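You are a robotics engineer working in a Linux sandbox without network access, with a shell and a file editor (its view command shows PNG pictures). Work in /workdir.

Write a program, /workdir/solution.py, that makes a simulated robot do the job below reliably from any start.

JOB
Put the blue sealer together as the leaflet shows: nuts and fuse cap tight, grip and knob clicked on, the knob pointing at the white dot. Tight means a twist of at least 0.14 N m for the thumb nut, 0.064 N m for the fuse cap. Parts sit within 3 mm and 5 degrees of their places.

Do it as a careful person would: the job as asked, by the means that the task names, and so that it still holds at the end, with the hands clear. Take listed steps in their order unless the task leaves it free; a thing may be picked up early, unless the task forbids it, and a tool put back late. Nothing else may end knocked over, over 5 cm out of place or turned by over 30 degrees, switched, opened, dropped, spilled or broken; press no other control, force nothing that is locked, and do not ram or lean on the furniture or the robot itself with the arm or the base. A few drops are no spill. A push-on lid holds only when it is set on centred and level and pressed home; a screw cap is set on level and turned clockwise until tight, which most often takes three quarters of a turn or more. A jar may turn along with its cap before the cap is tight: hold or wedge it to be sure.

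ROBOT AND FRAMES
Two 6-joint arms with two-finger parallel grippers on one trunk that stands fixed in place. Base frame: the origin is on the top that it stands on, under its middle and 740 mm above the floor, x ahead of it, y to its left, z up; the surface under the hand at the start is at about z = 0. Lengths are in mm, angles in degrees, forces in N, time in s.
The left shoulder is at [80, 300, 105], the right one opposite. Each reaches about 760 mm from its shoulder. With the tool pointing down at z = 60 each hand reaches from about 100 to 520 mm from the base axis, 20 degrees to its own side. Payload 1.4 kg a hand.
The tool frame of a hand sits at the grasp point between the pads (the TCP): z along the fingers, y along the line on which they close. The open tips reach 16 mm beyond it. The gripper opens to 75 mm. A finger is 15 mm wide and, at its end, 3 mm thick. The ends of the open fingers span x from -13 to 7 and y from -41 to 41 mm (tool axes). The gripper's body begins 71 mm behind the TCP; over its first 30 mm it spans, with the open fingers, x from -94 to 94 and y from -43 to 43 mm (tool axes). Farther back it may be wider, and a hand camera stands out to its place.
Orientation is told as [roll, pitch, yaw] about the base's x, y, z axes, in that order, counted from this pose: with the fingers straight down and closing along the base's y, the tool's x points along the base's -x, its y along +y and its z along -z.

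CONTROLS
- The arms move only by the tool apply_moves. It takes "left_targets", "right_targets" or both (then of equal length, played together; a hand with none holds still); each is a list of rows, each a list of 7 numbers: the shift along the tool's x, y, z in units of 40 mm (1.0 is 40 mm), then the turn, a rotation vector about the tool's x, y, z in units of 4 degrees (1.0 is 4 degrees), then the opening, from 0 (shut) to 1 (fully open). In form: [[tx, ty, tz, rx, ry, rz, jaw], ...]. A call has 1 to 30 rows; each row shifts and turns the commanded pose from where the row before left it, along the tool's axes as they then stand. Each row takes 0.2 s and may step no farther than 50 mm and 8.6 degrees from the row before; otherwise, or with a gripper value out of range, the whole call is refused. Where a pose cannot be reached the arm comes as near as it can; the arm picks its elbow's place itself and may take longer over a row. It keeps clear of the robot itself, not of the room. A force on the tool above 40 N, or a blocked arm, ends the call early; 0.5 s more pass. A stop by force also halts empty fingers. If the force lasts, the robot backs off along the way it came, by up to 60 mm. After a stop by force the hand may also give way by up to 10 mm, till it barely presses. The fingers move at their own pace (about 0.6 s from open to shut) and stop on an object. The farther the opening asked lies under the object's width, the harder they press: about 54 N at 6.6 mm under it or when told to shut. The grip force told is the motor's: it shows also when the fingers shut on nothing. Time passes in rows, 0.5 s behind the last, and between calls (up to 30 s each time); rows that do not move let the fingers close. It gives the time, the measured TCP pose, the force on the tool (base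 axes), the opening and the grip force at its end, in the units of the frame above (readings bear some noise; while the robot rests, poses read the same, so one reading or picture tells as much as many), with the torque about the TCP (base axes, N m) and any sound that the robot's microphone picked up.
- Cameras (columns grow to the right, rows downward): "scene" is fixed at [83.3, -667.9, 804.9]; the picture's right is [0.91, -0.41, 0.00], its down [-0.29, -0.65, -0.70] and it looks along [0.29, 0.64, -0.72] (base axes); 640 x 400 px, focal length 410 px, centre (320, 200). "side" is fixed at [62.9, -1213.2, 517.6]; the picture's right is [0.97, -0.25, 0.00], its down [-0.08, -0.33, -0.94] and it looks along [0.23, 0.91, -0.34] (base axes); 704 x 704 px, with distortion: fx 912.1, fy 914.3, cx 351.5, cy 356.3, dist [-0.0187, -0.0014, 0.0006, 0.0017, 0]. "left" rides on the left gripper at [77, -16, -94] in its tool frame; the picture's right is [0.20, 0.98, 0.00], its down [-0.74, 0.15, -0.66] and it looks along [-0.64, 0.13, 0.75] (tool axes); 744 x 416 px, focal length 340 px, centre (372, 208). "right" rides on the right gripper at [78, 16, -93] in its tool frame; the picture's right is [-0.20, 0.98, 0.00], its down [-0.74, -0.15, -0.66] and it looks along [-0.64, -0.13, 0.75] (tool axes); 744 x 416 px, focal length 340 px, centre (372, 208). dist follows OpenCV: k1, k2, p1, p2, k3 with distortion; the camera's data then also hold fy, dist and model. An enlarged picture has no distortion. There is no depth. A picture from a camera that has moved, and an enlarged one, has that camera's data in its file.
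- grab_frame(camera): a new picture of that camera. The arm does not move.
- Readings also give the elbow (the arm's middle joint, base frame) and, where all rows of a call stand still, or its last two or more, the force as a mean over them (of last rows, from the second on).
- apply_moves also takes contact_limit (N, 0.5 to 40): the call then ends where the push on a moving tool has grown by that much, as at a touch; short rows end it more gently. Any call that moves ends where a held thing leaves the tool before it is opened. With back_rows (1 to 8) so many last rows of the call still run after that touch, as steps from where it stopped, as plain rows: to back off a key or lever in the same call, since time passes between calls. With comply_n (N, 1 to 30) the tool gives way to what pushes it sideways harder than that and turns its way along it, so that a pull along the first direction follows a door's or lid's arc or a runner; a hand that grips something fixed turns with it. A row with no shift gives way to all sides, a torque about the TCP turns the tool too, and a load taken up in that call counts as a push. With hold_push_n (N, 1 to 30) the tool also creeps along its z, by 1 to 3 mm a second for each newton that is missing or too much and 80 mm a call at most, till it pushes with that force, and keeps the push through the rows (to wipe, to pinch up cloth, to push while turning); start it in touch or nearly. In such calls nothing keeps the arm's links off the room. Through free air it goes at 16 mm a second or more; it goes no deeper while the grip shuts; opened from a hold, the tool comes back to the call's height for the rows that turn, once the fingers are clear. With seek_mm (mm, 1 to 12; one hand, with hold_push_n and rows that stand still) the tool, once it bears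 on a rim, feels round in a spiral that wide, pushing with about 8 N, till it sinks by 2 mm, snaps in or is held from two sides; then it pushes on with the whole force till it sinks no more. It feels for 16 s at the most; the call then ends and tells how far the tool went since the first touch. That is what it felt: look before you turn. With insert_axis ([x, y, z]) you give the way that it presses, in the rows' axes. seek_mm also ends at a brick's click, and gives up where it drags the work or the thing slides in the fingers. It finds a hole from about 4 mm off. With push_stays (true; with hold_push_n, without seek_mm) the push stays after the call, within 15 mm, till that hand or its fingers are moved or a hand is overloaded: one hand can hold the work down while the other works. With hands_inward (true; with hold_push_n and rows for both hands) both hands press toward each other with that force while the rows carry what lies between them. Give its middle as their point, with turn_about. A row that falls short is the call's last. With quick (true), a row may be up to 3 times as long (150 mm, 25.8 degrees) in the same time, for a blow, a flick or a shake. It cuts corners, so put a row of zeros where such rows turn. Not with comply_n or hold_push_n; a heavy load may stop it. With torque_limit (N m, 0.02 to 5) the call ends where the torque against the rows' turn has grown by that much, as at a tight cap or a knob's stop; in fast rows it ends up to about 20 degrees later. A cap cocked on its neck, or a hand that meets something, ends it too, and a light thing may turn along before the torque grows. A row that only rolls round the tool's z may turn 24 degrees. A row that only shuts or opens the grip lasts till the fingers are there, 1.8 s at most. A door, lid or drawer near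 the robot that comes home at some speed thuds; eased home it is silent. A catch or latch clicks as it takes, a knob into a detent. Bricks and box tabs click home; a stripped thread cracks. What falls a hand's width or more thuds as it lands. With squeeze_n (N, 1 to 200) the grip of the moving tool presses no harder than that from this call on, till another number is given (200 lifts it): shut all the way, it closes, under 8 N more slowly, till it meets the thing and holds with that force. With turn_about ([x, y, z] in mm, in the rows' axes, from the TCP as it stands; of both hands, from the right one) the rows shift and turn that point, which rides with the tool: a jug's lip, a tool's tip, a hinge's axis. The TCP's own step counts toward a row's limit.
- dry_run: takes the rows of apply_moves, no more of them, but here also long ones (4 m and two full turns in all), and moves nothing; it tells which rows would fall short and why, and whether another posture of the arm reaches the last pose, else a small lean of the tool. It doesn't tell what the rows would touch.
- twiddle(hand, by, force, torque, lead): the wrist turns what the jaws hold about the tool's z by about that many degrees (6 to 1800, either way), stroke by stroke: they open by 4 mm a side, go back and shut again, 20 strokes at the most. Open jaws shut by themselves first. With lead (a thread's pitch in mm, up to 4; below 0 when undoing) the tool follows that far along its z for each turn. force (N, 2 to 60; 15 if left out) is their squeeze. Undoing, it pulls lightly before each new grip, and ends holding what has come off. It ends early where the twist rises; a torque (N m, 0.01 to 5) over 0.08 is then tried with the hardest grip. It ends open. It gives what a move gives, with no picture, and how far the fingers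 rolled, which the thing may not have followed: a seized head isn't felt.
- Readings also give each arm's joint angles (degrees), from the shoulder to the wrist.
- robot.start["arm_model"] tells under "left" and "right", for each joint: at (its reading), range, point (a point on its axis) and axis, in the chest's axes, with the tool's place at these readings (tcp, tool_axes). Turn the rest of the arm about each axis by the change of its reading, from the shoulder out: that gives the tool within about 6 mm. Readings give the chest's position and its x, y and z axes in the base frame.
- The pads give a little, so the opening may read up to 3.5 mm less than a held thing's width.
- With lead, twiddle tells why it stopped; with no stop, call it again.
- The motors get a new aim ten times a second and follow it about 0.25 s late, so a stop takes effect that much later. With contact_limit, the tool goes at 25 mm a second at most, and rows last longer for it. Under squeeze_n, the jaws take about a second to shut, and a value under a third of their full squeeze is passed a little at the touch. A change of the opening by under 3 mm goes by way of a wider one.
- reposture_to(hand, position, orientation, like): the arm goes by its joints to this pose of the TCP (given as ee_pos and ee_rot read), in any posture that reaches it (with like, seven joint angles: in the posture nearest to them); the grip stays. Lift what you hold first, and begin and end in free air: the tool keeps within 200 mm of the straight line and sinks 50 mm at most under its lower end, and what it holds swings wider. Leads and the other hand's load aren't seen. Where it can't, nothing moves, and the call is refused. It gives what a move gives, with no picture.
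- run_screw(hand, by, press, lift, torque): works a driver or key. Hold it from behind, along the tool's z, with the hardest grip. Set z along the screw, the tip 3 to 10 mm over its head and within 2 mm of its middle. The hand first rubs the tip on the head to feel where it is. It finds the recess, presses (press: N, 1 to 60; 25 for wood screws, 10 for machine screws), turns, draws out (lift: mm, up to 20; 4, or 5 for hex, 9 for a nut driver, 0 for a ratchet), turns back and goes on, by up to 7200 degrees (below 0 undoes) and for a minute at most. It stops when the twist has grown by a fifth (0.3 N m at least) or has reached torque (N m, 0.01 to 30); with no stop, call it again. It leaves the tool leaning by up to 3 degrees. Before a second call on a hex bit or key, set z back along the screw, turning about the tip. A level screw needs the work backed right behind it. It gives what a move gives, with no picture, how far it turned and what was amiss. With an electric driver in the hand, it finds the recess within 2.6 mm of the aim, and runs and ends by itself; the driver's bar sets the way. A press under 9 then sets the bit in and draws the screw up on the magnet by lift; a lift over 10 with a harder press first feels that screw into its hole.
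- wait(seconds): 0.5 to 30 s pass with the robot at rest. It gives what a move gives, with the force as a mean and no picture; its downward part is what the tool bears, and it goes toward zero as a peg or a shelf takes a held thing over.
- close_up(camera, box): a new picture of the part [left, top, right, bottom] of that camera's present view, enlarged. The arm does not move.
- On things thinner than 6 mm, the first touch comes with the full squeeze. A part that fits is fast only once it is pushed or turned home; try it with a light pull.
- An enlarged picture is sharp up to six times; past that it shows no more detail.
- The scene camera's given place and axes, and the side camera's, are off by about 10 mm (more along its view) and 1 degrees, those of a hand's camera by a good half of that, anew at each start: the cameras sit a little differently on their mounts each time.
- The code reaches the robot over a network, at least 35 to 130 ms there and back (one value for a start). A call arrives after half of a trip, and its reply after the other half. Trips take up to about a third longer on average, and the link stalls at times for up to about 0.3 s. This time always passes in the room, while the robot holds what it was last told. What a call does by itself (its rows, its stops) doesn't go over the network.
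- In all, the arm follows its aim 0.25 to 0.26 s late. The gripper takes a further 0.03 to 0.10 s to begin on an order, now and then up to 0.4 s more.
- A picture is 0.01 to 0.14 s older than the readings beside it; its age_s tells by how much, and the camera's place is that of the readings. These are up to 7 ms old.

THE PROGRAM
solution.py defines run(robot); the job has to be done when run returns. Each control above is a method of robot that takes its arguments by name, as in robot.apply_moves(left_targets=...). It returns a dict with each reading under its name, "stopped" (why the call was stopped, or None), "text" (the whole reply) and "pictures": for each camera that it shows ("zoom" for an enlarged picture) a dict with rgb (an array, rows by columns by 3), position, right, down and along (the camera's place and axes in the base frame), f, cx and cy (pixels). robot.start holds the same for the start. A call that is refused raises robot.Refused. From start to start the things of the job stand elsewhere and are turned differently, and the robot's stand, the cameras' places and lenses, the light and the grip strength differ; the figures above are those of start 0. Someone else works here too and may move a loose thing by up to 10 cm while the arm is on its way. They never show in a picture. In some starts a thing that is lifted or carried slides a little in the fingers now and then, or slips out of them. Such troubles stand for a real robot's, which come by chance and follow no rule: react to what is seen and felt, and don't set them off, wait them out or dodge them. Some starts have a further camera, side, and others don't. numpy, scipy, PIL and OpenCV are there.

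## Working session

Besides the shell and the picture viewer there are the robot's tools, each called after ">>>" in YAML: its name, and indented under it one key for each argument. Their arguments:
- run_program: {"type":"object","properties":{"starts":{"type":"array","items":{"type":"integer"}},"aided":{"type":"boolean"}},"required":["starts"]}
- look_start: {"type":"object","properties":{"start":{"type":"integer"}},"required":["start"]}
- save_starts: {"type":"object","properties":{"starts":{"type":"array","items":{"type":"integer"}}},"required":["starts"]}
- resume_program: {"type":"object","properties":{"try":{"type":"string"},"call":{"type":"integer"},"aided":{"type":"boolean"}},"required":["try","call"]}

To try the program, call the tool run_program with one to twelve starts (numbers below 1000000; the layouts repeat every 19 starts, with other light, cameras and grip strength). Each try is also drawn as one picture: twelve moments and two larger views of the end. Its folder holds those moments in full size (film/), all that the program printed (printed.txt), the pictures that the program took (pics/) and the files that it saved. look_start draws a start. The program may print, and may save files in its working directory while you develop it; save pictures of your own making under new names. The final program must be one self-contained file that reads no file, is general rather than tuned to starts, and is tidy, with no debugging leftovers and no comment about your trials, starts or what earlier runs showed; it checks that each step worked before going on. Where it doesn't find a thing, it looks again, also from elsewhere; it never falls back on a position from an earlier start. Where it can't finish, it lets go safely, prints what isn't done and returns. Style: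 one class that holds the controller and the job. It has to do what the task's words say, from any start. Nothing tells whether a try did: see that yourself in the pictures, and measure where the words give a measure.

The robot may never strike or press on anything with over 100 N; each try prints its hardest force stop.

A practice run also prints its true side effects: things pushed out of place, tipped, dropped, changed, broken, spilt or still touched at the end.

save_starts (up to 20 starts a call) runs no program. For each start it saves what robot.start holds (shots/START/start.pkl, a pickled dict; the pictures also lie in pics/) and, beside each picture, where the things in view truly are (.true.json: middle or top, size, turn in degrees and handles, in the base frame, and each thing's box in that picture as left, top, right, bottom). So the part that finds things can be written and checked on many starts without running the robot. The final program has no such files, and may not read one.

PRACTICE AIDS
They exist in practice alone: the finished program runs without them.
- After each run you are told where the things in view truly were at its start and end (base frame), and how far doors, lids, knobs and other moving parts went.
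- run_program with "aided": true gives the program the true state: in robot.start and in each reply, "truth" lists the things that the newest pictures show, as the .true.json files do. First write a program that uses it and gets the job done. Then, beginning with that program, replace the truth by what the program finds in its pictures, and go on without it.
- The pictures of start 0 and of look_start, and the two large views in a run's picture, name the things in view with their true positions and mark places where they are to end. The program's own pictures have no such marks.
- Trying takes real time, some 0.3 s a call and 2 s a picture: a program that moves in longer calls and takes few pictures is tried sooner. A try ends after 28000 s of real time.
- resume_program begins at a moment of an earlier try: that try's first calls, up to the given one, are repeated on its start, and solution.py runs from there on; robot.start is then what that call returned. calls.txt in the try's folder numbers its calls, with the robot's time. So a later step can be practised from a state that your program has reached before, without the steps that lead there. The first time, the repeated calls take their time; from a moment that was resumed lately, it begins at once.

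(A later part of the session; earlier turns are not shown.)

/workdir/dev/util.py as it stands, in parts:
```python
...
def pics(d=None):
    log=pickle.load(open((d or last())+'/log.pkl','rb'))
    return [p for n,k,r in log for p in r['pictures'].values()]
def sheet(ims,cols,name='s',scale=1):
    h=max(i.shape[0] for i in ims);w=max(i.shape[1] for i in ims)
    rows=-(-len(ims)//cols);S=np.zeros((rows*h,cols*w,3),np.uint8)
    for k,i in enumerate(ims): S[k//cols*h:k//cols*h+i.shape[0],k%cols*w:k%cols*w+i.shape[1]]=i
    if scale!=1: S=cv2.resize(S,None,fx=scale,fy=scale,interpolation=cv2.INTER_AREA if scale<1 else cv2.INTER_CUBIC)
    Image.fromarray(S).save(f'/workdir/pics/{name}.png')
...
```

```bash
cd /workdir && cat src/d_job.py
```

```text
# ---------------------------------------------------------------- the job

FULL_OPENING = 75.0
ROW_MM, ROW_DEGREES = 42.0, 7.5
PARKED = np.array([0, -45, 15, -10, 0, 0.0])


class Setback(Exception):
    """A step did not work out and has to be tried anew."""


class SealerAssembly:
    """Drives both arms through the assembly."""

    def __init__(self, robot):
        self.robot, self.reply = robot, robot.start
        self.random = np.random.default_rng(1)
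        self.aim = {hand: read_tool(self.reply, hand) for hand in SIDES}
        self.jaw = dict.fromkeys(SIDES, FULL_OPENING)
        self.roots, self.offsets = dict(ROOTS), {hand: np.zeros(6) for hand in SIDES}
        self.mount = {hand: self.told_mount(hand) for hand in SIDES}
        self.load = dict.fromkeys(SIDES)
        self.base, self.parts, self.fixtures = None, [], []
        self.survey_views = []
        self.limits = np.array([(-200, -390, 90), (570, 390, 800)], float)

    # -------- state

    def told_mount(self, hand):
        picture = self.robot.start["pictures"][hand]
        camera = shift(*picture["position"])
        camera[:3, :3] = Rotation.from_matrix(np.transpose([picture[k] for k in ("right", "down", "along")])).as_matrix()
        return inverse(self.aim[hand]) @ camera

    def joints(self, hand):
        return read_joints(self.reply, hand) + self.offsets[hand]

    def tool(self, hand):
        return tool_at(self.roots[hand], self.joints(hand))

    def opening(self, hand):
        return self.reply[hand + "_grip_width"]

    def call(self, control, **arguments):
        try:
            reply = getattr(self.robot, control)(**arguments)
        except self.robot.Refused as refusal:
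            raise Setback(f"{control} was refused: {refusal}") from refusal
        if "left_ee_pos" in reply:
            self.reply = reply
        return reply

    # -------- what is in the way

    def things(self, without=()):
        """The bodies and pose of everything that stands in the room."""
        parts = [(part.kind.bodies, part.pose) for part in self.parts
                 if part.pose is not None and not any(part is other for other in (*without, *self.load.values()))]
        return [(STAND, SAME)] + self.fixtures + parts + ([] if self.base is None else [(BASE, self.base)])

    def clearance(self, hand, joints, opening=None, load=(), without=()):
        """How far the arm, in each of the given postures, stays from everything; below zero where it can't be there."""
        joints = np.atleast_2d(joints)
        read = joints - self.offsets[hand]
        within = ((read > LOWEST + 1.5) & (read < HIGHEST - 1.5)).all(1)
        middles, radii = arm_balls(hand, self.roots[hand], joints[within], self.opening(hand) if opening is None else opening, load)
        gaps = np.minimum(middles - self.limits[0], self.limits[1] - middles).min(2) - radii
        upper_arm = len(LINK_BALLS[1])
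        gaps[:, :upper_arm] = np.inf
        for bodies, pose in self.things(without):
            spheres = np.array([body.middle for body in bodies]), np.array([length(body.half) for body in bodies])
            local = apply(inverse(pose), middles.reshape(-1, 3)).reshape(middles.shape)
            near = length(local - spheres[0][0]) - radii < (length(spheres[0] - spheres[0][0]) + spheres[1]).max() + 30
            near[:, :upper_arm] = False
            points, gap = local[near], gaps[near]
            for body in bodies:
                beyond = abs(points - body.middle) - body.half
                gap = np.minimum(gap, length(beyond.clip(0)) + beyond.max(1).clip(None, 0) - radii[near.nonzero()[1]])
            gaps[near] = gap
        others, sizes = arm_balls(OTHER[hand], self.roots[OTHER[hand]], self.joints(OTHER[hand]), FULL_OPENING)
        big = radii > 8
        for other, size in zip(others[sizes > 8], sizes[sizes > 8]):
            gaps[:, big] = np.minimum(gaps[:, big], length(middles[:, big] - other) - radii[big] - size - 25)
        hand_part = slice(upper_arm + len(LINK_BALLS[2]) + len(LINK_BALLS[3]), None)
        for i in range(upper_arm + 4):
            gaps[:, hand_part] = np.minimum(gaps[:, hand_part], length(middles[:, hand_part] - middles[:, i:i + 1]) - radii[hand_part] - radii[i])
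        result = np.full(len(joints), -np.inf)
        result[within] = gaps.min(1)
        return result

    def load_balls(self, hand):
        part = self.load[hand]
        return () if part is None else np.c_[apply(part.in_hand, part.kind.balls[:, :3]), part.kind.balls[:, 3]]

    # -------- moving

    def play(self, hand, poses, **options):
        """Commands the tool through poses (as the robot reads them), in rows as long as may be."""
        rows = []
        for pose in poses:
            step = step_between(self.aim[hand], pose)
            count = int(max(length(step[:3]) / (ROW_MM + 6), length(step[3:]) / (ROW_DEGREES + 0.8))) + 1
            for waypoint in self.aim[hand] @ nudge(np.outer(np.arange(1, count + 1) / count, step)):
                rows.append([*map(float, step_between(self.aim[hand], waypoint) / [40, 40, 40, 4, 4, 4]), self.jaw[hand] / FULL_OPENING])
                self.aim[hand] = waypoint
        for first in range(0, len(rows), 30):
            reply = self.call("apply_moves", **{hand + "_targets": rows[first:first + 30]}, **options)
            if reply["stopped"] or any("out of reach" in key for key in reply):
                self.aim[hand] = read_tool(reply, hand)
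                return reply["stopped"] or "out of reach"
        return None

    def route(self, hand, goal):
        """Postures that lead to the goal, straight or by way of another, as clear of things as its ends allow."""
        start, load = self.joints(hand), self.load_balls(hand)
        opening = max(self.opening(hand), self.jaw[hand])
        ends = self.clearance(hand, [start, goal], opening, load)
        needed = np.minimum(15, np.minimum(np.nan_to_num(ends[0], neginf=-1e9) - 2 + np.arange(33), ends[1] - 2 + np.arange(33)[::-1]))
        spread = np.linspace(0, 1, 60)[:, None] ** 1.5 * [25, 45, 45, 40, 30, 30]
        vias = (start + goal) / 2 + self.random.normal(size=spread.shape) * spread - np.outer(np.linspace(0, 1, 60), [0, 25, 5, -10, 0, 0])
        for via in np.vstack([vias[:1], vias[1:].clip(LOWEST + 8, HIGHEST - 8)]):
            path = np.vstack([np.linspace(start, via, 17)[:-1], np.linspace(via, goal, 17)])
            if (self.clearance(hand, path, opening, load) >= needed)[1:].all():
                return path
        raise Setback("there is no free way")

    def go(self, hand, goal):
        """Moves through free air to a posture."""
        path = self.route(hand, goal)
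        fine = np.vstack([np.linspace(a, b, 6)[1:] for a, b in zip(path, path[1:])])
        poses = tool_at(ROOTS[hand], fine - self.offsets[hand])
        steps = step_between(poses[:-1], poses[1:])
        effort = np.cumsum(np.maximum(length(steps[:, :3]) / ROW_MM, length(steps[:, 3:]) / ROW_DEGREES))
        marks = np.searchsorted(effort, np.linspace(0, effort[-1], int(effort[-1]) + 2)[1:-1])
        stopped = self.play(hand, [*poses[marks + 1], poses[-1]])
        if stopped:
            raise Setback(f"the {hand} arm was stopped: {stopped}")

    # -------- looking

    def blockers(self, hand, tool, opening, without=()):
        """What may block the sight of a hand's camera."""
        other = links(self.roots[OTHER[hand]], self.joints(OTHER[hand]))
        own = links(self.roots[hand], joints_for(self.roots[hand], tool))
        return ([(hand_bodies(opening), tool, 1.0), (LINK_BODIES[1], own[1], 0)]
                + [(bodies, other[link], 0) for link, bodies in LINK_BODIES.items()])

    def look(self, hand, at=None):
        """A new picture from a hand's camera, enlarged round the given points."""
        camera = self.tool(hand) @ self.mount[hand]
        if at is None:
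            picture = self.call("grab_frame", camera=hand)["pictures"][hand]
        else:
            whole = make_view(self.robot.start["pictures"][hand], camera)
            pixels = project(whole, at).clip(0, whole.size)
            half = whole.size / 2 * np.clip((np.ptp(pixels, axis=0) / whole.size).max(), 0.25, 1)
            middle = ((pixels.min(0) + pixels.max(0)) / 2).clip(half, whole.size - half)
            picture = self.call("close_up", camera=hand, box=[round(x) for x in (*middle - half, *middle + half)])["pictures"]["zoom"]
        view = make_view(picture, camera, self.blockers(hand, self.tool(hand), self.opening(hand)))
        view.hand, view.read = hand, read_joints(self.reply, hand)
        return view

    def park(self, hand):
        if abs(self.joints(hand) - PARKED).max() > 8:
            self.go(hand, PARKED)

    def vantage(self, hand, points, distance, worth=None, unlike=()):
        """A posture from which a hand's camera sees the points well, and how well it sees each.
        Postures far from those in `unlike` are preferred."""
        count = 2500
        worth = np.ones(len(points)) if worth is None else worth
        lens = make_view(self.robot.start["pictures"][hand], self.mount[hand], [(hand_bodies(self.jaw[hand]), SAME, 4.0)])
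        pixels = grid(np.arange(4, lens.size[0], 8), np.arange(4, lens.size[1], 8))
        rays = np.c_[(pixels - lens.centre) / lens.focal, np.ones(len(pixels))]
        free = np.pad(in_sight(lens, apply(lens.camera, 400 * rays)).reshape(lens.size // 8), 1)
        aims = points[self.random.choice(len(points), count, p=worth / worth.sum())]
        azimuth = np.degrees(np.arctan2(aims[:, 1] - 300 * SIDES[hand], aims[:, 0] - 60))
        pitch, lean, roll, right, down, far = self.random.uniform(
            (-60, -45, -112, -0.5, -0.5, distance[0]), (15, 45, 112, 0.5, -0.1, distance[1]), (count, 6)).T
        tools = turn(Z, azimuth) @ turn(Y, pitch) @ turn(X, lean) @ turn(Z, roll) @ DOWN
        sights = unit(np.c_[right, down, np.ones(count)]) * far[:, None]
        tools = shift(*(aims - apply(tools @ lens.camera, sights[:, None])[:, 0]).T) @ tools
        joints = joints_for(self.roots[hand], tools)
        reached = ((joints > LOWEST + 8) & (joints < HIGHEST - 8)).all(1)
        joints, cameras = joints[reached], tools[reached] @ lens.camera
        local = apply(inverse(cameras), points)
        u, v = np.moveaxis(((local[..., :2] / local[..., 2:].clip(1) * lens.focal + lens.centre) // 8 + 1).clip(0, np.array(free.shape) - 1).astype(int), -1, 0)
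        steep = (cameras[:, None, 2, 3] - points[:, 2]) / length(local)
        quality = free[u, v] * ((steep - 0.4) / 0.4).clip(0, 1) * (distance[1] / length(local)).clip(0, 1) ** 2
        liking = 1 - abs(joints - self.joints(hand)).max(1) / 900
        if len(unlike):
            liking = np.min([length((joints - other) * [1, 1, 1, 1, 1, 0.5]).clip(0, 70) for other in unlike], 0)
        ranked = np.argsort(-(quality @ worth) * liking)[:700]
        ranked = ranked[self.clearance(hand, joints[ranked], self.jaw[hand], self.load_balls(hand)) > 20][:10]
        if not len(ranked):
            raise Setback("there is no place to look from")
        for i in ranked:
            tool = tool_at(self.roots[hand], joints[i])
            lens.camera = cameras[i]
            lens.blockers = self.blockers(hand, tool, self.jaw[hand])[1:] + [(*thing, 0) for thing in [(STAND, SAME), *self.fixtures]]
            quality[i] *= in_sight(lens, points)
        best = max(ranked, key=lambda i: quality[i] @ worth * liking[i])
        return joints[best], quality[best]

    # -------- calibration

    def calibrate_mount(self, hand):
        """Finds where a hand's camera sits from the way it sees the fingers."""
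        fingers = hand_bodies(self.opening(hand))
        tips = [(x, y, z) for x, z in ((0, 28), (0, -25)) for y in (-52, 52)]
        views = [self.look(hand), self.look(hand, apply(self.tool(hand), tips))]
        for view in views:
            view.camera, view.blockers = self.mount[hand], []
        shifts = grid(*[np.arange(-18, 18.1, 1.5)] * 3, [0], [0], [0])
        tool, score = fit(views, fingers, SAME, (6, 6, 6, 0.35, 0.35, 0.35), 10, search(views[:1], fingers, SAME, shifts, 2.5)[0])
        if score < 0.4:
            raise Setback("the fingers were not made out")
        self.mount[hand] = inverse(tool) @ self.mount[hand]

    def locate_base(self, view):
        """The base's pose in a picture, wherever it stands, or None."""
        slack = (40, 40, 40, 6, 6, 6)
        if self.base is not None:
            pose, score = fit([view], BASE, self.base, slack, 8)
            if score > 0.65:
                return pose
        blueness = np.log(cv2.blur(view.rgb, (7, 7)) + 8) @ TINTS["blue"]
        blue = cv2.morphologyEx(np.uint8(blueness - np.median(blueness) > 0.5), cv2.MORPH_CLOSE, np.ones((11, 11)))
        thickness = cv2.distanceTransform(blue, cv2.DIST_L2, 3)
        middle = on_level(view, np.array(np.unravel_index(thickness.argmax(), thickness.shape)[::-1]), 35)
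        pixel = view.focal / length(middle - place_of(view.camera))
        guesses = shift(*middle[:2], BASE_HEIGHT) @ turn(Z, np.arange(0, 360, 7.5)) @ shift(-15, 30)
        coarse = [search([view], BASE[:2], guess, steps_round(guess, view, spaced(64, 8), spaced(30, 30), along=spaced(104, 8)), 5 * pixel)
                  for guess in guesses]
        found = []
        for guess, _ in sorted(coarse, key=lambda result: -result[1])[:6]:
            for bodies, size in ((BASE[:2], 4), (BASE, 3), (BASE, 1.5)):
                steps = steps_round(guess, view, spaced(2 * size, size), spaced(6 * size, 3 * size), spaced(size, size), spaced(size, size / 2))
                guess = search([view], bodies, guess, steps, 0.8 * size * pixel)[0]
            found.append(fit([view], BASE, guess, slack, 10))
        pose, score = max(found, key=lambda result: result[1])
        return pose if score > 0.62 else None

    def calibrate_arms(self, sightings, mounts):
        """Finds the errors of the arms and the pose of the base that explain the sightings of the base best."""
        spread = np.r_[1, 1, 1, 3, 2, 3, 0.5, 0.3, 0.5, 0.35, 0.35, 0.35, 15, 6, 4, 0.7, 0.7, 0.01]

        def unpack(values):
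            errors = dict(zip(SIDES, (values[:36].reshape(2, 18) * spread).reshape(2, 3, 6)))
            return ({hand: errors[hand][0] for hand in SIDES}, {hand: nudge(errors[hand][1]) @ mounts[hand] for hand in SIDES},
                    {hand: ROOTS[hand] @ nudge(errors[hand][2]) for hand in SIDES},
                    shift(values[36], values[37], BASE_HEIGHT) @ turn(Z, values[38]))

        def misfit(values):
            offsets, mount, roots, base = unpack(values)
            misfits = [values[:36]]
            for hand in SIDES:
                reads = np.array([first[hand]] + [read for by, read, _ in sightings if by == hand])
                tools = tool_at(roots[hand], reads + offsets[hand])
                misfits.append((place_of(tools[0]) - self.robot.start[hand + "_ee_pos"]) / 4)
                if len(tools) > 1:
                    seen = tools[1:] @ mount[hand] @ [pose for by, _, pose in sightings if by == hand]
                    misfits.append((step_between(base, seen) / [1, 1, 1, 0.25, 0.2, 0.2]).ravel())
            return np.concatenate(misfits)

        first = {hand: read_joints(self.robot.start, hand) for hand in SIDES}
        values = least_squares(misfit, np.r_[np.zeros(36), self.base[:2, 3], yaw_of(self.base)], loss="soft_l1", f_scale=2.5).x
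        self.offsets, self.mount, self.roots, self.base = unpack(values)

    def calibrate(self):
        """Finds the base and looks at it from several postures of each arm."""
        for hand in SIDES:
            self.play(hand, [shift(z=25) @ self.aim[hand]])
            self.park(hand)
            self.calibrate_mount(hand)
        mounts, sightings = dict(self.mount), []
        table = grid(np.arange(250, 500, 40), np.arange(-300, 420, 40), [BASE_HEIGHT])
        unseen = np.ones(len(table))
        for hand in SIDES:
            tried = []
            while sum(sighting[0] == hand for sighting in sightings) < 5:
                if len(tried) > 12:
                    raise Setback("the base was not found")
                if self.base is None:
                    joints, quality = self.vantage(hand, table, (300, 450), unseen)
                    unseen *= 1 - 0.9 * quality
                else:
                    top = apply(self.base, grid([-125, -60, 20, 90, 160], [-85, -40, 0, 40], [0]))
                    joints, _ = self.vantage(hand, top, (180, 400), unlike=tried)
                tried.append(joints)
                self.go(hand, joints)
                view = self.look(hand)
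                pose = self.locate_base(view)
                if pose is not None:
                    self.base = pose if self.base is None else self.base
                    sightings.append((hand, view.read, inverse(view.camera) @ pose))
                    self.calibrate_arms(sightings, mounts)
                self.survey_views.append(view)
            self.park(hand)
```

```bash
cd /workdir && cat dev/u.py dev/harness.py dev/x1.py dev/build.py dev/mk.sh
```

```text
import glob,pickle,sys,time,json
import numpy as np,cv2
from PIL import Image
from lib import *
from util import last,run as rundir,pics,sheet
np.set_printoptions(precision=2,suppress=True,linewidth=170)
def campose(p):
    u,_,v=np.linalg.svd(np.array([p['right'],p['down'],p['along']]).T)
    M=shift(*p['position']);M[:3,:3]=u@v;return M
def overlay(view,items,scale=1,gamma=0.7):
    im=(255*(view.rgb/255)**gamma).astype(np.uint8)
    if scale!=1: im=cv2.resize(im,None,fx=scale,fy=scale,interpolation=cv2.INTER_CUBIC)
    for bodies,pose in items:
        o=outline(view,bodies,pose)
        if not len(o.points): continue
        g,s,_=match(trace(o,3),pose,0.8)
        for p,w in zip(o.pixels,s):
            q=((p+.5)*scale-.5).round().astype(int)
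            im[q[1]:q[1]+2,q[0]:q[0]+2]=(0,255,0) if w>.5 else (255,0,0)
    return im
def start(i): return pickle.load(open(f'/workdir/shots/{i}/start.pkl','rb'))
from scipy.spatial import cKDTree
def calibrate(make,par,free,groups,reach=(5,3,2.5),slack=(20,20,20,10,10,10),prior=2.0,show=True):
    """groups: list of [views,pose,guess]; make(par,key) with key=view.key (same within group unless split)"""
    par0=dict(par)
    for rc in reach:
        cache={}
        def models(key):
            if key not in cache: cache[key]=[make(par,key)]+[make({**par,k:par[k]+0.1},key) for k in free]
            return cache[key]
        H=np.eye(len(free))/prior**2;b=np.array([par0[k]-par[k] for k in free])/prior**2;sc=[];keep=[]
        for g in groups:
            rows=[]
            for v in g[0]:
                model,*alts=models(getattr(v,'key',None))
                o=outline(v,model,g[1])
                if not len(o.points): continue
                gap,sure,ch=match(trace(o,int(rc*1.5+1)),g[1],rc/2.5);J=np.zeros((len(gap),len(free)));eye=place_of(inverse(g[1])@v.camera)
                for k,alt in enumerate(alts):
                    for i in np.unique(o.owner):
                        a,m=alt[i],model[i]
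                        if a.planes.shape==m.planes.shape and np.allclose(a.planes,m.planes) and a.soft==m.soft: continue
                        sel=o.owner==i;P=edges_of(a,eye,v.focal,0.7)[0]
                        q=P[cKDTree(P).query(o.points[sel])[1]]
                        J[sel,k]=((project(v,apply(g[1],q))-o.pixels[sel])*o.normals[sel]).sum(1)/0.1
                rows.append((gap,sure*o.weights/4,ch,J,sure))
            gap,w,ch,J,su=(np.concatenate(x) for x in zip(*rows));sc.append(su.mean())
            K=np.diag(1/np.square(slack));A=np.linalg.inv(ch.T*w@ch+K);Bm=J.T*w@ch;c=ch.T@(w*gap)-K@step_between(g[2],g[1])
            H+=J.T*w@J-Bm@A@Bm.T;b+=J.T@(w*gap)-Bm@A@c;keep.append((A,Bm,c))
        d=np.linalg.solve(H,b)
        for g,(A,Bm,c) in zip(groups,keep): g[1]=g[1]@nudge(A@(c-Bm.T@d))
        for k,x in zip(free,d): par[k]+=x
    sd=np.sqrt(np.diag(np.linalg.inv(H)))
    if show: print(' '.join(f'{k}={par[k]:.2f}({s:.2f})' for k,s in zip(free,sd)));print('scores',np.round(sc,2))
    return par
def load(d):
    D=pickle.load(open(d+'/dev.pkl','rb'))
    for v in D['views']: v.rgb=cv2.imdecode(v.rgb,1).astype(np.float32);v.fields={}
    return D
def runs(*ns): return sorted([d for n in ns for d in rundir(n)],key=lambda d:int(d.split('start')[1]))
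def sno(d): return int(d.split('start')[1])
def truth(i):
    sys.path.insert(0,'/workdir');from truth_tab import things
    return things(i%19)
def true_base(i):
    t=[t for t in truth(i) if t['name']=='sealer base'][0];return shift(*t['centre'][:2])@turn(Z,t['yaw'])@shift(-20,24,50)
def survey(i):
    d,off,mount,roots,base=pickle.load(open('/workdir/dev/cal.pkl','rb'))[i];D=load(d)
    class R: start=D['start']
    s=SealerAssembly(R);s.offsets,s.mount,s.roots,s.base=off,mount,roots,base;V=D['views'][4:]
    for v in V:
        L=links(roots[v.hand],v.read+off[v.hand]);v.camera=L[6]@mount[v.hand];v.blockers=[(hand_bodies(75),L[6],1.5),(LINK_BODIES[1],L[1],0)]+v.blockers[2:]
    return s,V
def mosaic(V,z=0,area=((0,800),(-600,900)),sc=1.5):
    xs,ys=np.arange(*area[0],sc)[::-1],np.arange(*area[1],sc)[::-1];cells=grid(xs,ys,[z]).reshape(len(xs),len(ys),3);A=0;W=1e-30
    for v in V:
        c=cells[::4,::4];d=place_of(v.camera)-c;w=in_sight(v,c.reshape(-1,3)).reshape(c.shape[:2])*(unit(d)[...,2].clip(0))**12
        w=cv2.resize(cv2.erode(w,np.ones((2,2))),(len(ys),len(xs)))[...,None];A=A+w*sample(v.rgb,project(v,cells));W=W+w
    return (A/W).astype(np.uint8)
import pickle, time, traceback
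np.set_printoptions(precision=1, suppress=True, linewidth=170)
class Tap:
    def __init__(s, robot): s.robot = robot; s.start = robot.start; s.Refused = robot.Refused; s.n = 0; s.log = []; s.spent = {}
    def __getattr__(s, name):
        def f(**k):
            t = time.time(); r = getattr(s.robot, name)(**k); s.n += 1
            s.spent[name] = s.spent.get(name, 0) + time.time() - t
            s.log.append((name, k, {a: b for a, b in r.items() if a not in ('pictures',)}))
            return r
        return f
class Dev(SealerAssembly):
    views = []
    def look(s, *a, **k):
        v = super().look(*a, **k); s.views.append(v); v.n = s.robot.n; return v
    def dump(s):
        out = []
        for v in s.views:
            w = SimpleNamespace(**vars(v)); w.rgb = cv2.imencode('.png', v.rgb.astype(np.uint8))[1]; out.append(w)
        pickle.dump(dict(views=out, log=s.robot.log, offsets=s.offsets, roots=s.roots, mount=s.mount, base=s.base, start={k: v for k, v in s.robot.start.items()}), open('dev.pkl', 'wb'))
def run(robot):
    s = Dev(Tap(robot)); t = time.time()
    try: experiment(s)
    except Exception: traceback.print_exc()
    print('real', round(time.time() - t), {k: round(v) for k, v in s.robot.spent.items()}, 'calls', s.robot.n, 'from', time.strftime('%X', time.localtime(t)))
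    s.dump()
def experiment(s):
    s.calibrate()
    print(s.offsets, place_of(s.base), yaw_of(s.base))
    y = s.base[1, 3]
    s.limits[1, 1] = max(390, y + 340); s.limits[0, 1] = -600
    table = grid(np.arange(40, 680, 30), np.arange(y - 480, y + 440, 30), [0]); unseen = np.ones(len(table))
    for hand in ('right', 'left'):
        mine = (table[:, 1] * SIDES[hand] > -120)
        for i in range(5):
            if (unseen * mine).sum() < 10: break
            j, q = s.vantage(hand, table, (300, 430), unseen * mine + 1e-6)
            s.go(hand, j); s.look(hand); unseen *= 1 - .8 * q
        s.park(hand)
import glob,sys
src=''.join(open(f).read() for f in sorted(glob.glob('/workdir/src/[a-y]_*.py')))
open('/workdir/dev/lib.py','w').write(src)
if len(sys.argv)>1:
    open('/workdir/solution.py','w').write(src if sys.argv[1]=='final' else src+'\n\n'+open(sys.argv[1]).read())
cd /workdir/dev; cat harness.py "$@" > /tmp/x.py; python build.py /tmp/x.py; python -m py_compile /workdir/solution.py
```

```bash
cd /workdir && cat dev/cal_parts.py dev/util.py truth_tab.py; python truth_tab.py | head -60; ls pics | head -80; ls runs/006_start5/pics | head -80
```

```text
from util import *; from calib import *; from rob import *; from acq import *
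import sys
P=pics(run(6)[0])
def nut(p): return [lathe((0,0,0),[(p['r']-p['b2'],p['z1']),(p['r'],p['z1']+p['b2']),(p['r'],18-p['b']),(p['rt'],18)],'brass'),rod((0,0,0),p['rc'],0,p['z1'],'brass'),disc((0,0,18),p['rh']),disc((0,0,18),p['rt'])]
def cap(p): return [lathe((0,0,0),[(p['r'],0),(p['r'],22-p['b']),(p['rt'],22)],'black'),disc((0,0,22),p['rt'])]
def knob(p): return [lathe((0,0,0),[(p['r'],p['z1']),(p['r2'],p['h']-.7),(p['r2']-.7,p['h'])],'any',creases=True),rod((0,0,0),13.5,0,p['z1'],'any'),box((p['a'],p['b']),(-p['w'],p['w']),(p['h'],p['h']+.3),'red')]
def grip(p): return [lathe((0,0,0),[(p['r']-.5,p['z1']),(p['r'],p['z1']+.5),(p['r'],p['z2']),(p['r']-1.5,p['z2']+1.5),(12,p['z3']),(3,26)],'black'),rod((0,0,0),p['rc'],0,p['z1'],'black')]
def strip(p): return [box((-65,65),(-p['w'],p['w']),(0,p['h']),'any',.3,creases=True)]+[disc((x,0,p['h']),r) for x,r in ((-p['d'],p['r']),(0,p['r0']),(p['d'],p['r']))]
def bar(p): return [box((-70,70),(-7,7),(0,p['h']),'red',p['s'])]
def cover(p): return [box((-68,68),(-p['w'],p['w']),(0,p['h']),'brass',.1,creases=True),box((-68,68),(-p['f'],p['f']),(0,p['t']),'brass')]
def elem(p): return [s for x in (-92,92) for s in (rod((x,0,0),p['r'],0,p['h'],'red',.4),disc((x,0,p['h']),p['rh']))]+[box((-84,84),(-p['w'],p['w']),(p['z0'],p['z1']),'any')]
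def fuse(p): return [rod((0,0,0),3,p['z0'],32,'blue',.5),rod((0,0,0),p['r'],0,p['z0'],'blue'),rod((0,0,0),p['rs'],0,p['hs'],'any',.4,creases=True),disc((0,0,p['hs']),p['rh'])]
def pin(p): return [lathe((0,0,0),[(p['r']-.8,-p['l']),(p['r'],-p['l']+.8),(p['r'],-.8),(p['r']-.8,0)],'black',axis=0),lathe((0,0,0),[(3,0),(3,p['s']-p['c']),(2,p['s'])],'any',axis=0)]
def arm(p): return [box((p['x0'],p['x1']),(-p['w'],p['w']),(p['z0'],p['z1']),'blue',p['s']),rod((p['px'],0,0),p['pr'],p['z1'],p['ph'],'unblue',1),rod((p['lx'],0,p['lz']),p['lr'],-p['lw'],p['lw'],'blue',axis=1),disc((p['lx'],-p['lw'],p['lz']),3.5,axis=1),box((p['q0'],p['q1']),(-p['qw'],p['qw']),(0,p['qh']),'red'),box((p['q0'],p['q1']),(-p['qw'],p['qw']),(p['qh'],p['z0']))]
S={'nut':(nut,dict(r=10.7,z1=8,b=.8,b2=.5,rt=9.6,rc=6,rh=2.7),(293,-29,0),0),'cap':(cap,dict(r=9.7,b=1,rt=8.5),(173,-74,0),0),'knob':(knob,dict(r=12.7,r2=11.8,z1=2,h=16.7,a=1,b=11,w=1),(381,-129,0),-92),
'grip':(grip,dict(r=20,z1=13,z2=21.5,z3=25,rc=15),(228,-15,0),0),'strip':(strip,dict(w=10,h=8,d=52,r=3.2,r0=3.2),(403,-23,0),-89),'cover':(cover,dict(w=11,h=17,f=20.5,t=1),(574,512,0),54),
'elem':(elem,dict(r=8,h=8,rh=3.2,w=2.5,z0=6,z1=6.6),(392,503,14),-93),'fuse':(fuse,dict(z0=26,r=2.8,rs=8,hs=12,rh=3.8),(330,566,8),0),'pin':(pin,dict(r=9,l=14,s=50,c=1.5),(143+18*.82,248+18*.57,9),215),
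'arm':(arm,dict(x0=-143,x1=143,w=14,z0=18,z1=36,s=2,px=-125,pr=4,ph=46,lx=133,lz=10,lr=10,lw=14,q0=-75,q1=55,qw=7,qh=4),(220,190,0),-91)}
ims=[]
for n in sys.argv[1:]:
    make,par,c,yaw=S[n];G=[];B=T(rz(yaw),c)
    if n=='pin': B=B@T(ry(7))
    for i,p in enumerate(P):
        if p['tag']==n and not(n=='pin' and G):
            views=[View(p,np.eye(4))]+([View(P[i-1],np.eye(4))] if n in('elem','arm','cover','strip') else [])
            x=shift_search(views[0],make(par),inv(campose(p))@B,130 if p['f']>900 else 50);sl=(15,15,15,3,3,8)
            x,s=max((fit(views,make(par),x@T(p=x[:3,:3].T@unit(x[:3,3])*d),sl,10) for d in (-14,-7,0,7,14)),key=lambda t:t[1]);G.append([views,x])
    print(n);calibrate(make,par,list(par),G,(7,6,5,4,4,3,3,3,3),prior=1.5,slack=(15,15,15,2,2,5))
    for g in G:
        im=overlay(g[0][0],[(make(par),g[1])]);u=int(np.clip(g[0][0].project(g[1][:3,3])[0],200,544))
        ims.append(im if n in('elem','arm','cover','strip') else im[:,u-200:u+200])
sheet(ims,max(3,1650//ims[0].shape[1]),'s',.85)
import glob,pickle,numpy as np,cv2
from PIL import Image
def last(k=-1): return sorted(glob.glob('/workdir/runs/*'))[k]
def run(n): return glob.glob(f'/workdir/runs/{n:03d}_*')
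def pics(d=None):
    log=pickle.load(open((d or last())+'/log.pkl','rb'))
    return [p for n,k,r in log for p in r['pictures'].values()]
def sheet(ims,cols,name='s',scale=1):
    h=max(i.shape[0] for i in ims);w=max(i.shape[1] for i in ims)
    rows=-(-len(ims)//cols);S=np.zeros((rows*h,cols*w,3),np.uint8)
    for k,i in enumerate(ims): S[k//cols*h:k//cols*h+i.shape[0],k%cols*w:k%cols*w+i.shape[1]]=i
    if scale!=1: S=cv2.resize(S,None,fx=scale,fy=scale,interpolation=cv2.INTER_AREA if scale<1 else cv2.INTER_CUBIC)
    Image.fromarray(S).save(f'/workdir/pics/{name}.png')
def overlay(view,items,scale=1,reach=3,gamma=0.75):
    from vis import Outline
    im=(255*(view.rgb/255)**gamma).astype(np.uint8)
    if scale!=1: im=cv2.resize(im,None,fx=scale,fy=scale,interpolation=cv2.INTER_CUBIC)
    for solids,pose in items:
        o=Outline(view,solids,pose,reach)
        if not len(o.points): continue
        g,s,_=o.match(pose,0.8)
        for p,w in zip(o.pixels,s):
            q=((p+.5)*scale-.5).round().astype(int)
            im[q[1]:q[1]+(2 if scale>1.5 else 1),q[0]:q[0]+2]=(0,255,0) if w>.5 else (255,0,0)
    return im
import json,glob,collections
def things(i):
    out={}
    for f in glob.glob(f'/workdir/shots/{i}/pics/*.true.json'):
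        for t in json.load(open(f))['things']:
            out[(t['name'],tuple(t['centre']))]=t
    return list(out.values())
if __name__=='__main__':
    d=collections.defaultdict(list)
    for i in range(19):
        for t in things(i): d[t['name']].append((i,t))
    for n,l in d.items():
        print(n,len(l),l[0][1]['size'],set(k for _,t in l for k in t))
        print('  ',' '.join(f"{i}:{t['centre'][0]:.0f},{t['centre'][1]:.0f}"+(f",{t['yaw']:.0f}" if n not in('thumb nut','fuse cap','palm grip','fuse') else '') for i,t in l))
sealer base 19 [290.0, 128.0, 90.0] {'name', 'size', 'box', 'tilt', 'centre', 'foot_top_z', 'yaw'}
   0:333,37,-91 1:393,136,-92 2:370,42,-97 3:412,316,-88 4:381,38,-83 5:409,231,-90 6:408,-2,-88 7:408,25,-84 8:404,235,-93 9:357,343,-87 10:386,220,-88 11:406,331,-92 12:399,227,-92 13:361,134,-90 14:341,78,-95 15:408,214,-88 16:414,314,-90 17:382,138,-81 18:399,38,-85
insulating bar 19 [140.0, 14.0, 14.0] {'name', 'size', 'box', 'tilt', 'centre', 'foot_top_z', 'yaw'}
   0:208,308,-57 1:271,129,80 2:119,36,68 3:118,454,-104 4:136,138,-108 5:60,463,-107 6:163,260,-56 7:204,266,-64 8:150,476,59 9:72,513,66 10:170,451,-100 11:101,547,-89 12:55,449,-111 13:481,240,94 14:207,328,-152 15:128,473,-93 16:156,517,-51 17:152,390,8 18:245,349,-92
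heating element 19 [200.0, 16.0, 8.0] {'name', 'size', 'box', 'tilt', 'centre', 'foot_top_z', 'yaw'}
   0:378,318,-91 1:348,419,-86 2:396,312,-94 3:308,614,-89 4:391,318,-91 5:392,503,-93 6:356,288,-100 7:387,298,-102 8:405,511,-89 9:334,613,-87 10:372,503,-91 11:331,618,-82 12:362,506,-78 13:385,399,-91 14:384,367,-87 15:406,501,-98 16:363,607,-75 17:360,411,-93 18:380,320,-90
strip cover 19 [136.0, 41.0, 17.0] {'name', 'size', 'box', 'tilt', 'centre', 'foot_top_z', 'yaw'}
   0:542,327,-136 1:548,400,13 2:559,311,-13 3:446,581,91 4:509,348,-95 5:574,512,54 6:498,325,-16 7:599,333,-70 8:524,559,116 9:445,580,-73 10:617,476,165 11:526,635,-118 12:443,500,-91 13:542,403,165 14:467,403,-88 15:529,553,51 16:461,566,-91 17:490,433,54 18:495,345,-88
clamp strip 38 [130.0, 20.0, 8.0] {'name', 'size', 'box', 'tilt', 'centre', 'foot_top_z', 'yaw'}
   0:582,-291,-111 0:474,-270,87 1:130,-61,-142 1:596,-160,144 2:407,-263,-91 2:522,-276,-21 3:555,6,175 3:458,24,-85 4:451,-338,-86 4:598,-246,22 5:403,-23,-89 5:553,-106,29 6:218,-341,178 6:592,-256,-54 7:430,-216,-98 7:528,-298,113 8:168,113,74 8:560,-91,-131 9:440,79,-62 9:593,27,-83 10:390,-28,-91 10:462,-57,-81 11:440,11,97 11:585,25,-125 12:416,-139,-177 12:437,-24,77 13:404,-100,-87 13:526,-221,145 14:437,-195,-120 14:554,-227,104 15:422,-31,-94 15:582,-61,68 16:393,75,79 16:477,84,-84 17:400,-133,-88 17:513,-167,-171 18:390,-225,-94 18:488,-248,-177
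fuse 16 [6.0, 6.0, 32.0] {'name', 'size', 'box', 'tilt', 'centre', 'foot_top_z', 'yaw'}
   0:314,379 1:279,474 2:336,377 3:241,673 4:327,379 6:302,358 7:336,370 8:339,570 9:265,670 10:308,564 11:258,669 12:286,551 13:321,460 14:315,423 15:349,569 17:298,474
pressure arm 19 [286.0, 28.0, 46.0] {'name', 'size', 'tilt', 'centre', 'foot_top_z', 'yaw'}
   0:117,42,-91 1:217,239,-89 2:236,53,-91 3:265,296,-95 4:227,24,-90 5:220,190,-91 6:154,29,-79 7:192,13,72 8:244,340,97 9:189,299,73 10:192,219,-93 11:199,282,-105 12:152,269,91 13:137,48,85 14:186,100,-76 15:234,262,-82 16:154,250,-93 17:169,192,78 18:178,79,-121
hinge pin 19 [18.0, 64.0, 18.0] {'name', 'size', 'box', 'tilt', 'centre', 'foot_top_z', 'yaw'}
   0:204,144,135 1:126,190,146 2:534,222,-98 3:533,644,-10 4:105,123,-17 5:143,248,125 6:297,285,94 7:289,372,-157 8:325,450,2 9:484,519,176 10:455,436,106 11:77,523,169 12:190,505,42 13:232,362,35 14:468,156,180 15:304,614,-65 16:219,651,171 17:214,400,98 18:200,312,21
thumb nut 76 [22.0, 21.0, 18.0] {'name', 'size', 'box', 'tilt', 'centre', 'foot_top_z', 'yaw'}
   0:259,-174 0:176,-105 0:450,-107 0:422,-195 1:188,52 1:325,-57 1:282,-23 1:282,-128 2:160,-88 2:311,-198 2:420,-151 2:244,-132 3:124,197 3:388,20 3:302,121 3:294,33 4:110,-59 4:206,-153 4:409,-194 4:489,-242 5:284,72 5:293,-29 5:327,49 5:267,122 6:284,-82 6:255,-133 6:294,-184 6:296,-241 7:291,-168 7:294,-252 7:380,-210 7:331,-186 8:289,136 8:348,-85 8:278,-1 8:434,-37 9:278,159 9:312,24 9:319,152 9:360,108 10:289,148 10:287,77 10:311,33 10:333,-8 11:288,130 11:189,78 11:442,125 11:351,133 12:253,116 12:201,41 12:372,37 12:277,-8 13:255,41 13:224,-3 13:356,-46 13:290,-97 14:260,-104 14:303,-155 14:355,-117 14:355,-256 15:276,69 15:250,12 15:315,15 15:289,-48 16:249,226 16:211,133 16:272,146 16:318,152 17:265,56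 17:229,-85 17:230,-31 17:458,-109 18:288,-114 18:320,-234 18:204,-89 18:440,-159
fuse cap 19 [20.0, 20.0, 22.0] {'name', 'size', 'tilt', 'centre', 'foot_top_z', 'yaw'}
   0:232,-365 1:230,-84 2:309,-264 3:187,14 4:247,-172 5:173,-74 6:419,-284 7:387,-326 8:304,-119 9:130,77 10:248,-18 11:268,-43 12:240,-50 13:95,-155 14:208,-258 15:348,-116 16:322,60 17:323,-162 18:239,-283
timer knob 19 [27.0, 27.0, 17.0] {'name', 'size', 'tilt', 'centre', 'foot_top_z', 'yaw'}
   0:421,-273,-80 1:393,-100,-116 2:325,-317,101 3:333,-18,7 4:305,-321,37 5:381,-129,-2 6:358,-253,-10 7:457,-342,-115 8:400,-132,110 9:355,58,98 10:345,-72,168 11:329,53,-76 12:312,-57,-39 13:473,-101,-18 14:425,-293,179 15:370,-64,-112 16:317,5,42 17:450,-227,3 18:450,-314,10
palm grip 19 [40.0, 40.0, 26.0] {'name', 'size', 'tilt', 'centre', 'foot_top_z', 'yaw'}
   0:245,-238 1:172,-175 2:252,-275 3:98,102 4:214,-302 5:228,-15 6:83,-154 7:187,-190 8:165,-15 9:249,78 10:112,-2 11:53,159 12:128,20 13:212,-138 14:140,-175 15:210,-83 16:223,31 17:212,-182 18:145,-224
black divider 2 [189.0, 4.0, 24.0] {'name', 'size', 'tilt', 'centre', 'foot_top_z', 'yaw'}
   5:393,-267,-90 16:393,-167,-90
parts board 1 [200.0, 110.0, 24.0] {'name', 'size', 'box', 'tilt', 'centre', 'foot_top_z', 'yaw'}
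   18:345,320,-90
leaf0.png
leaf1.png
s.png
s2.png
sheet.png
000_left.json
000_left.png
000_right.json
000_right.png
000_scene.json
000_scene.png
000_side.json
000_side.png
004_left.json
004_left.png
005_zoom.json
005_zoom.png
010_left.json
010_left.png
011_zoom.json
011_zoom.png
016_left.json
016_left.png
017_zoom.json
017_zoom.png
022_left.json
022_left.png
023_zoom.json
023_zoom.png
027_left.json
027_left.png
028_zoom.json
028_zoom.png
033_left.json
033_left.png
034_zoom.json
034_zoom.png
039_left.json
039_left.png
040_zoom.json
040_zoom.png
044_left.json
044_left.png
045_zoom.json
045_zoom.png
050_left.json
050_left.png
051_zoom.json
051_zoom.png
055_left.json
055_left.png
056_zoom.json
056_zoom.png
061_left.json
061_left.png
062_zoom.json
062_zoom.png
067_left.json
067_left.png
068_zoom.json
068_zoom.png
072_left.json
072_left.png
073_zoom.json
073_zoom.png
078_left.json
078_left.png
079_zoom.json
079_zoom.png
084_left.json
084_left.png
085_zoom.json
085_zoom.png
089_left.json
089_left.png
090_zoom.json
090_zoom.png
095_left.json
095_left.png
096_zoom.json
096_zoom.png
102_right.json
102_right.png
103_zoom.json
103_zoom.png
```

View /workdir/start0/pics/000_scene.png

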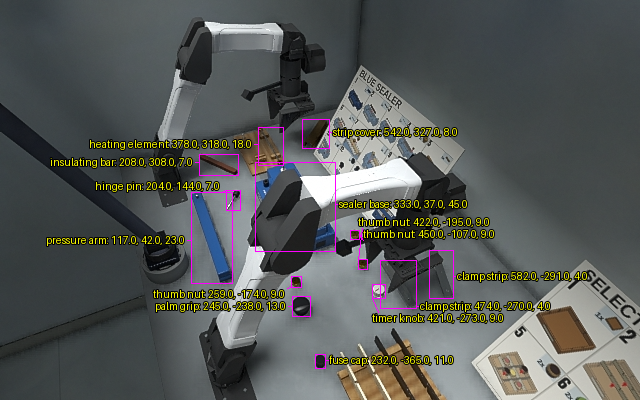

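View /workdir/start0/pics/000_side.png

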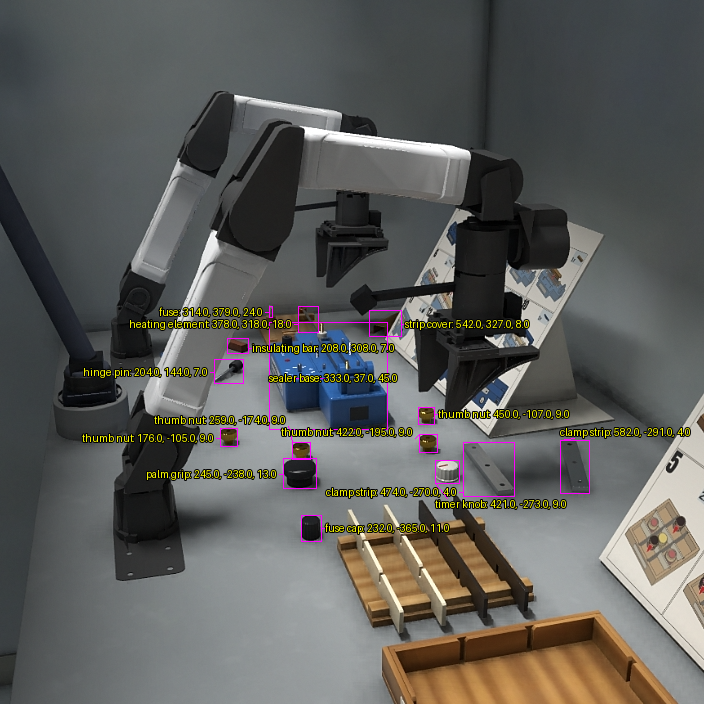

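View /workdir/pics/leaf0.png

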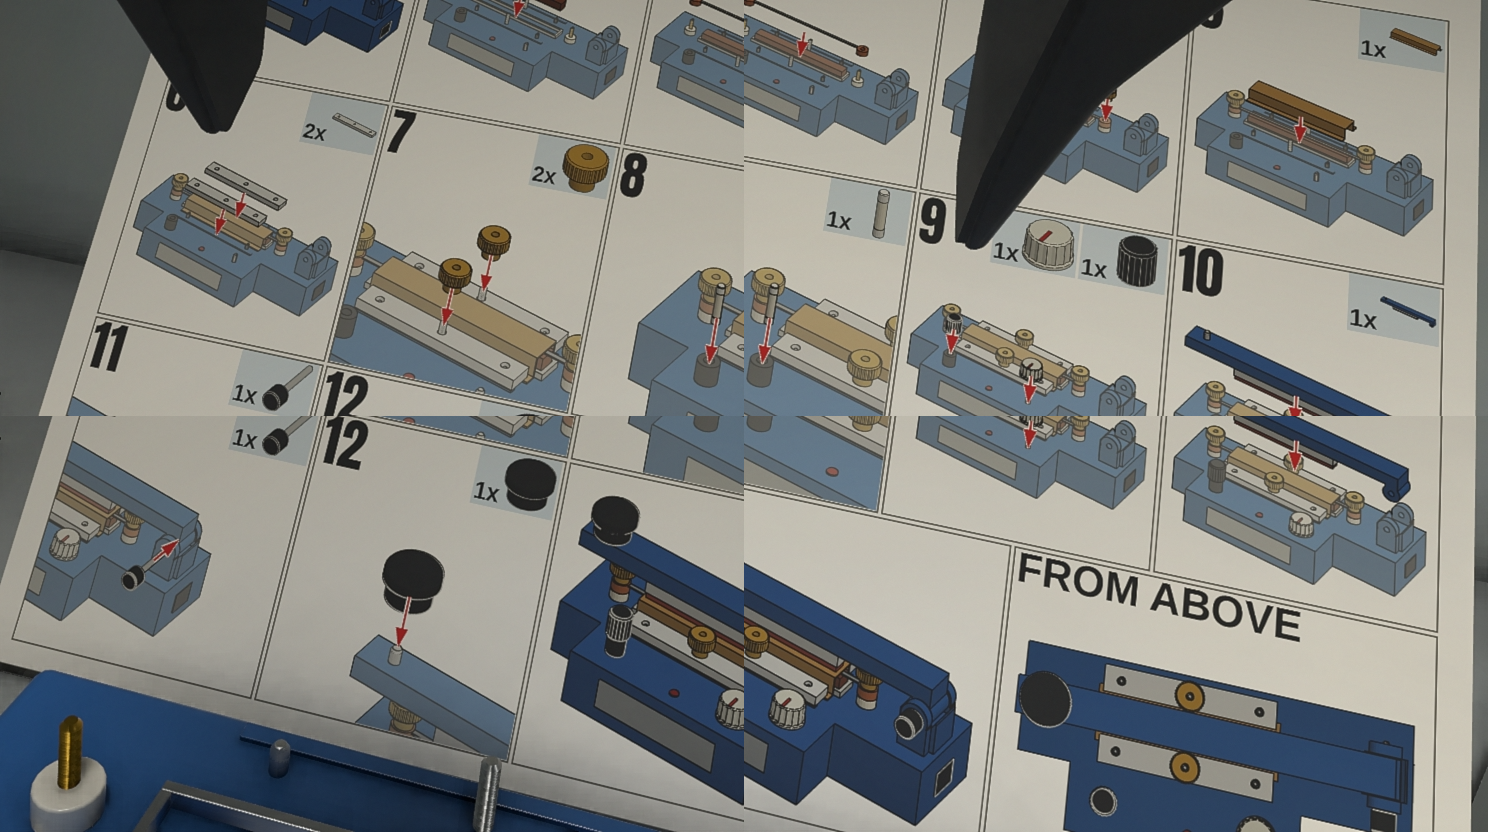

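```bash
cd /workdir/dev && export OMP_NUM_THREADS=1 && cat > /tmp/a.py <<'E'
from u import *
P=pics(rundir(6)[0])
for i,p in enumerate(P): print(i,p.get('tag'),round(p['f']),end=' | ')
ims=[(255*(np.asarray(p['rgb'])/255)**.7).astype(np.uint8) for p in P if p.get('tag')]
print(len(ims))
sheet(ims,4,'s',.6)
E
PYTHONPATH=. python /tmp/a.py
```

```text
Traceback (most recent call last):
  File "/tmp/a.py", line 1, in <module>
    from u import *
  File "/workdir/dev/u.py", line 2, in <module>
    import numpy as np,cv2
ModuleNotFoundError: No module named 'cv2'
```

```bash
cd /workdir/dev && echo $PYTHONPATH; export OMP_NUM_THREADS=1; cp /tmp/a.py a.py; python a.py
```

```text
0 bar_wide 340 | 1 bar 498 | 2 bar_wide 340 | 3 bar 601 | 4 bar_wide 340 | 5 bar 600 | 6 elem_wide 340 | 7 elem 442 | 8 elem_wide 340 | 9 elem 442 | 10 elem_wide 340 | 11 elem 442 | 12 cover_wide 340 | 13 cover 485 | 14 cover_wide 340 | 15 cover 488 | 16 fuse_wide 340 | 17 fuse 1339 | 18 fuse_wide 340 | 19 fuse 1026 | 20 fuse_wide 340 | 21 fuse 1105 | 22 arm_wide 340 | 23 arm 442 | 24 arm_wide 340 | 25 arm 442 | 26 arm_wide 340 | 27 arm 442 | 28 pin_wide 340 | 29 pin 852 | 30 pin_wide 340 | 31 pin 927 | 32 pin_wide 340 | 33 pin 959 | 34 strip_wide 340 | 35 strip 464 | 36 strip_wide 340 | 37 strip 493 | 38 strip_wide 340 | 39 strip 470 | 40 nut_wide 340 | 41 nut 1242 | 42 nut_wide 340 | 43 nut 1259 | 44 nut_wide 340 | 45 nut 1275 | 46 cap_wide 340 | 47 cap 1264 | 48 cap_wide 340 | 49 cap 1229 | 50 cap_wide 340 | 51 cap 1272 | 52 knob_wide 340 | 53 knob 1170 | 54 knob_wide 340 | 55 knob 1151 | 56 knob_wide 340 | 57 knob 1177 | 58 grip_wide 340 | 59 grip 983 | 60 grip_wide 340 | 61 grip 976 | 62 grip_wide 340 | 63 grip 989 | 64
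```

```bash
cd /workdir/dev && cat > a.py <<'E'
from u import *
P=pics(rundir(6)[0])
g=lambda i:(255*(np.asarray(P[i]['rgb'])/255)**.7).astype(np.uint8)
sheet([g(i) for i in (3,7,9,13,17,19,23,27,29,31,35,39)],3,'s',.75)
sheet([g(i)[:,150:600] for i in (41,43,45,47,49,51,53,55,57,59,61,63)],4,'s2',.8)
E
python a.py
```

```text
(no output)
```

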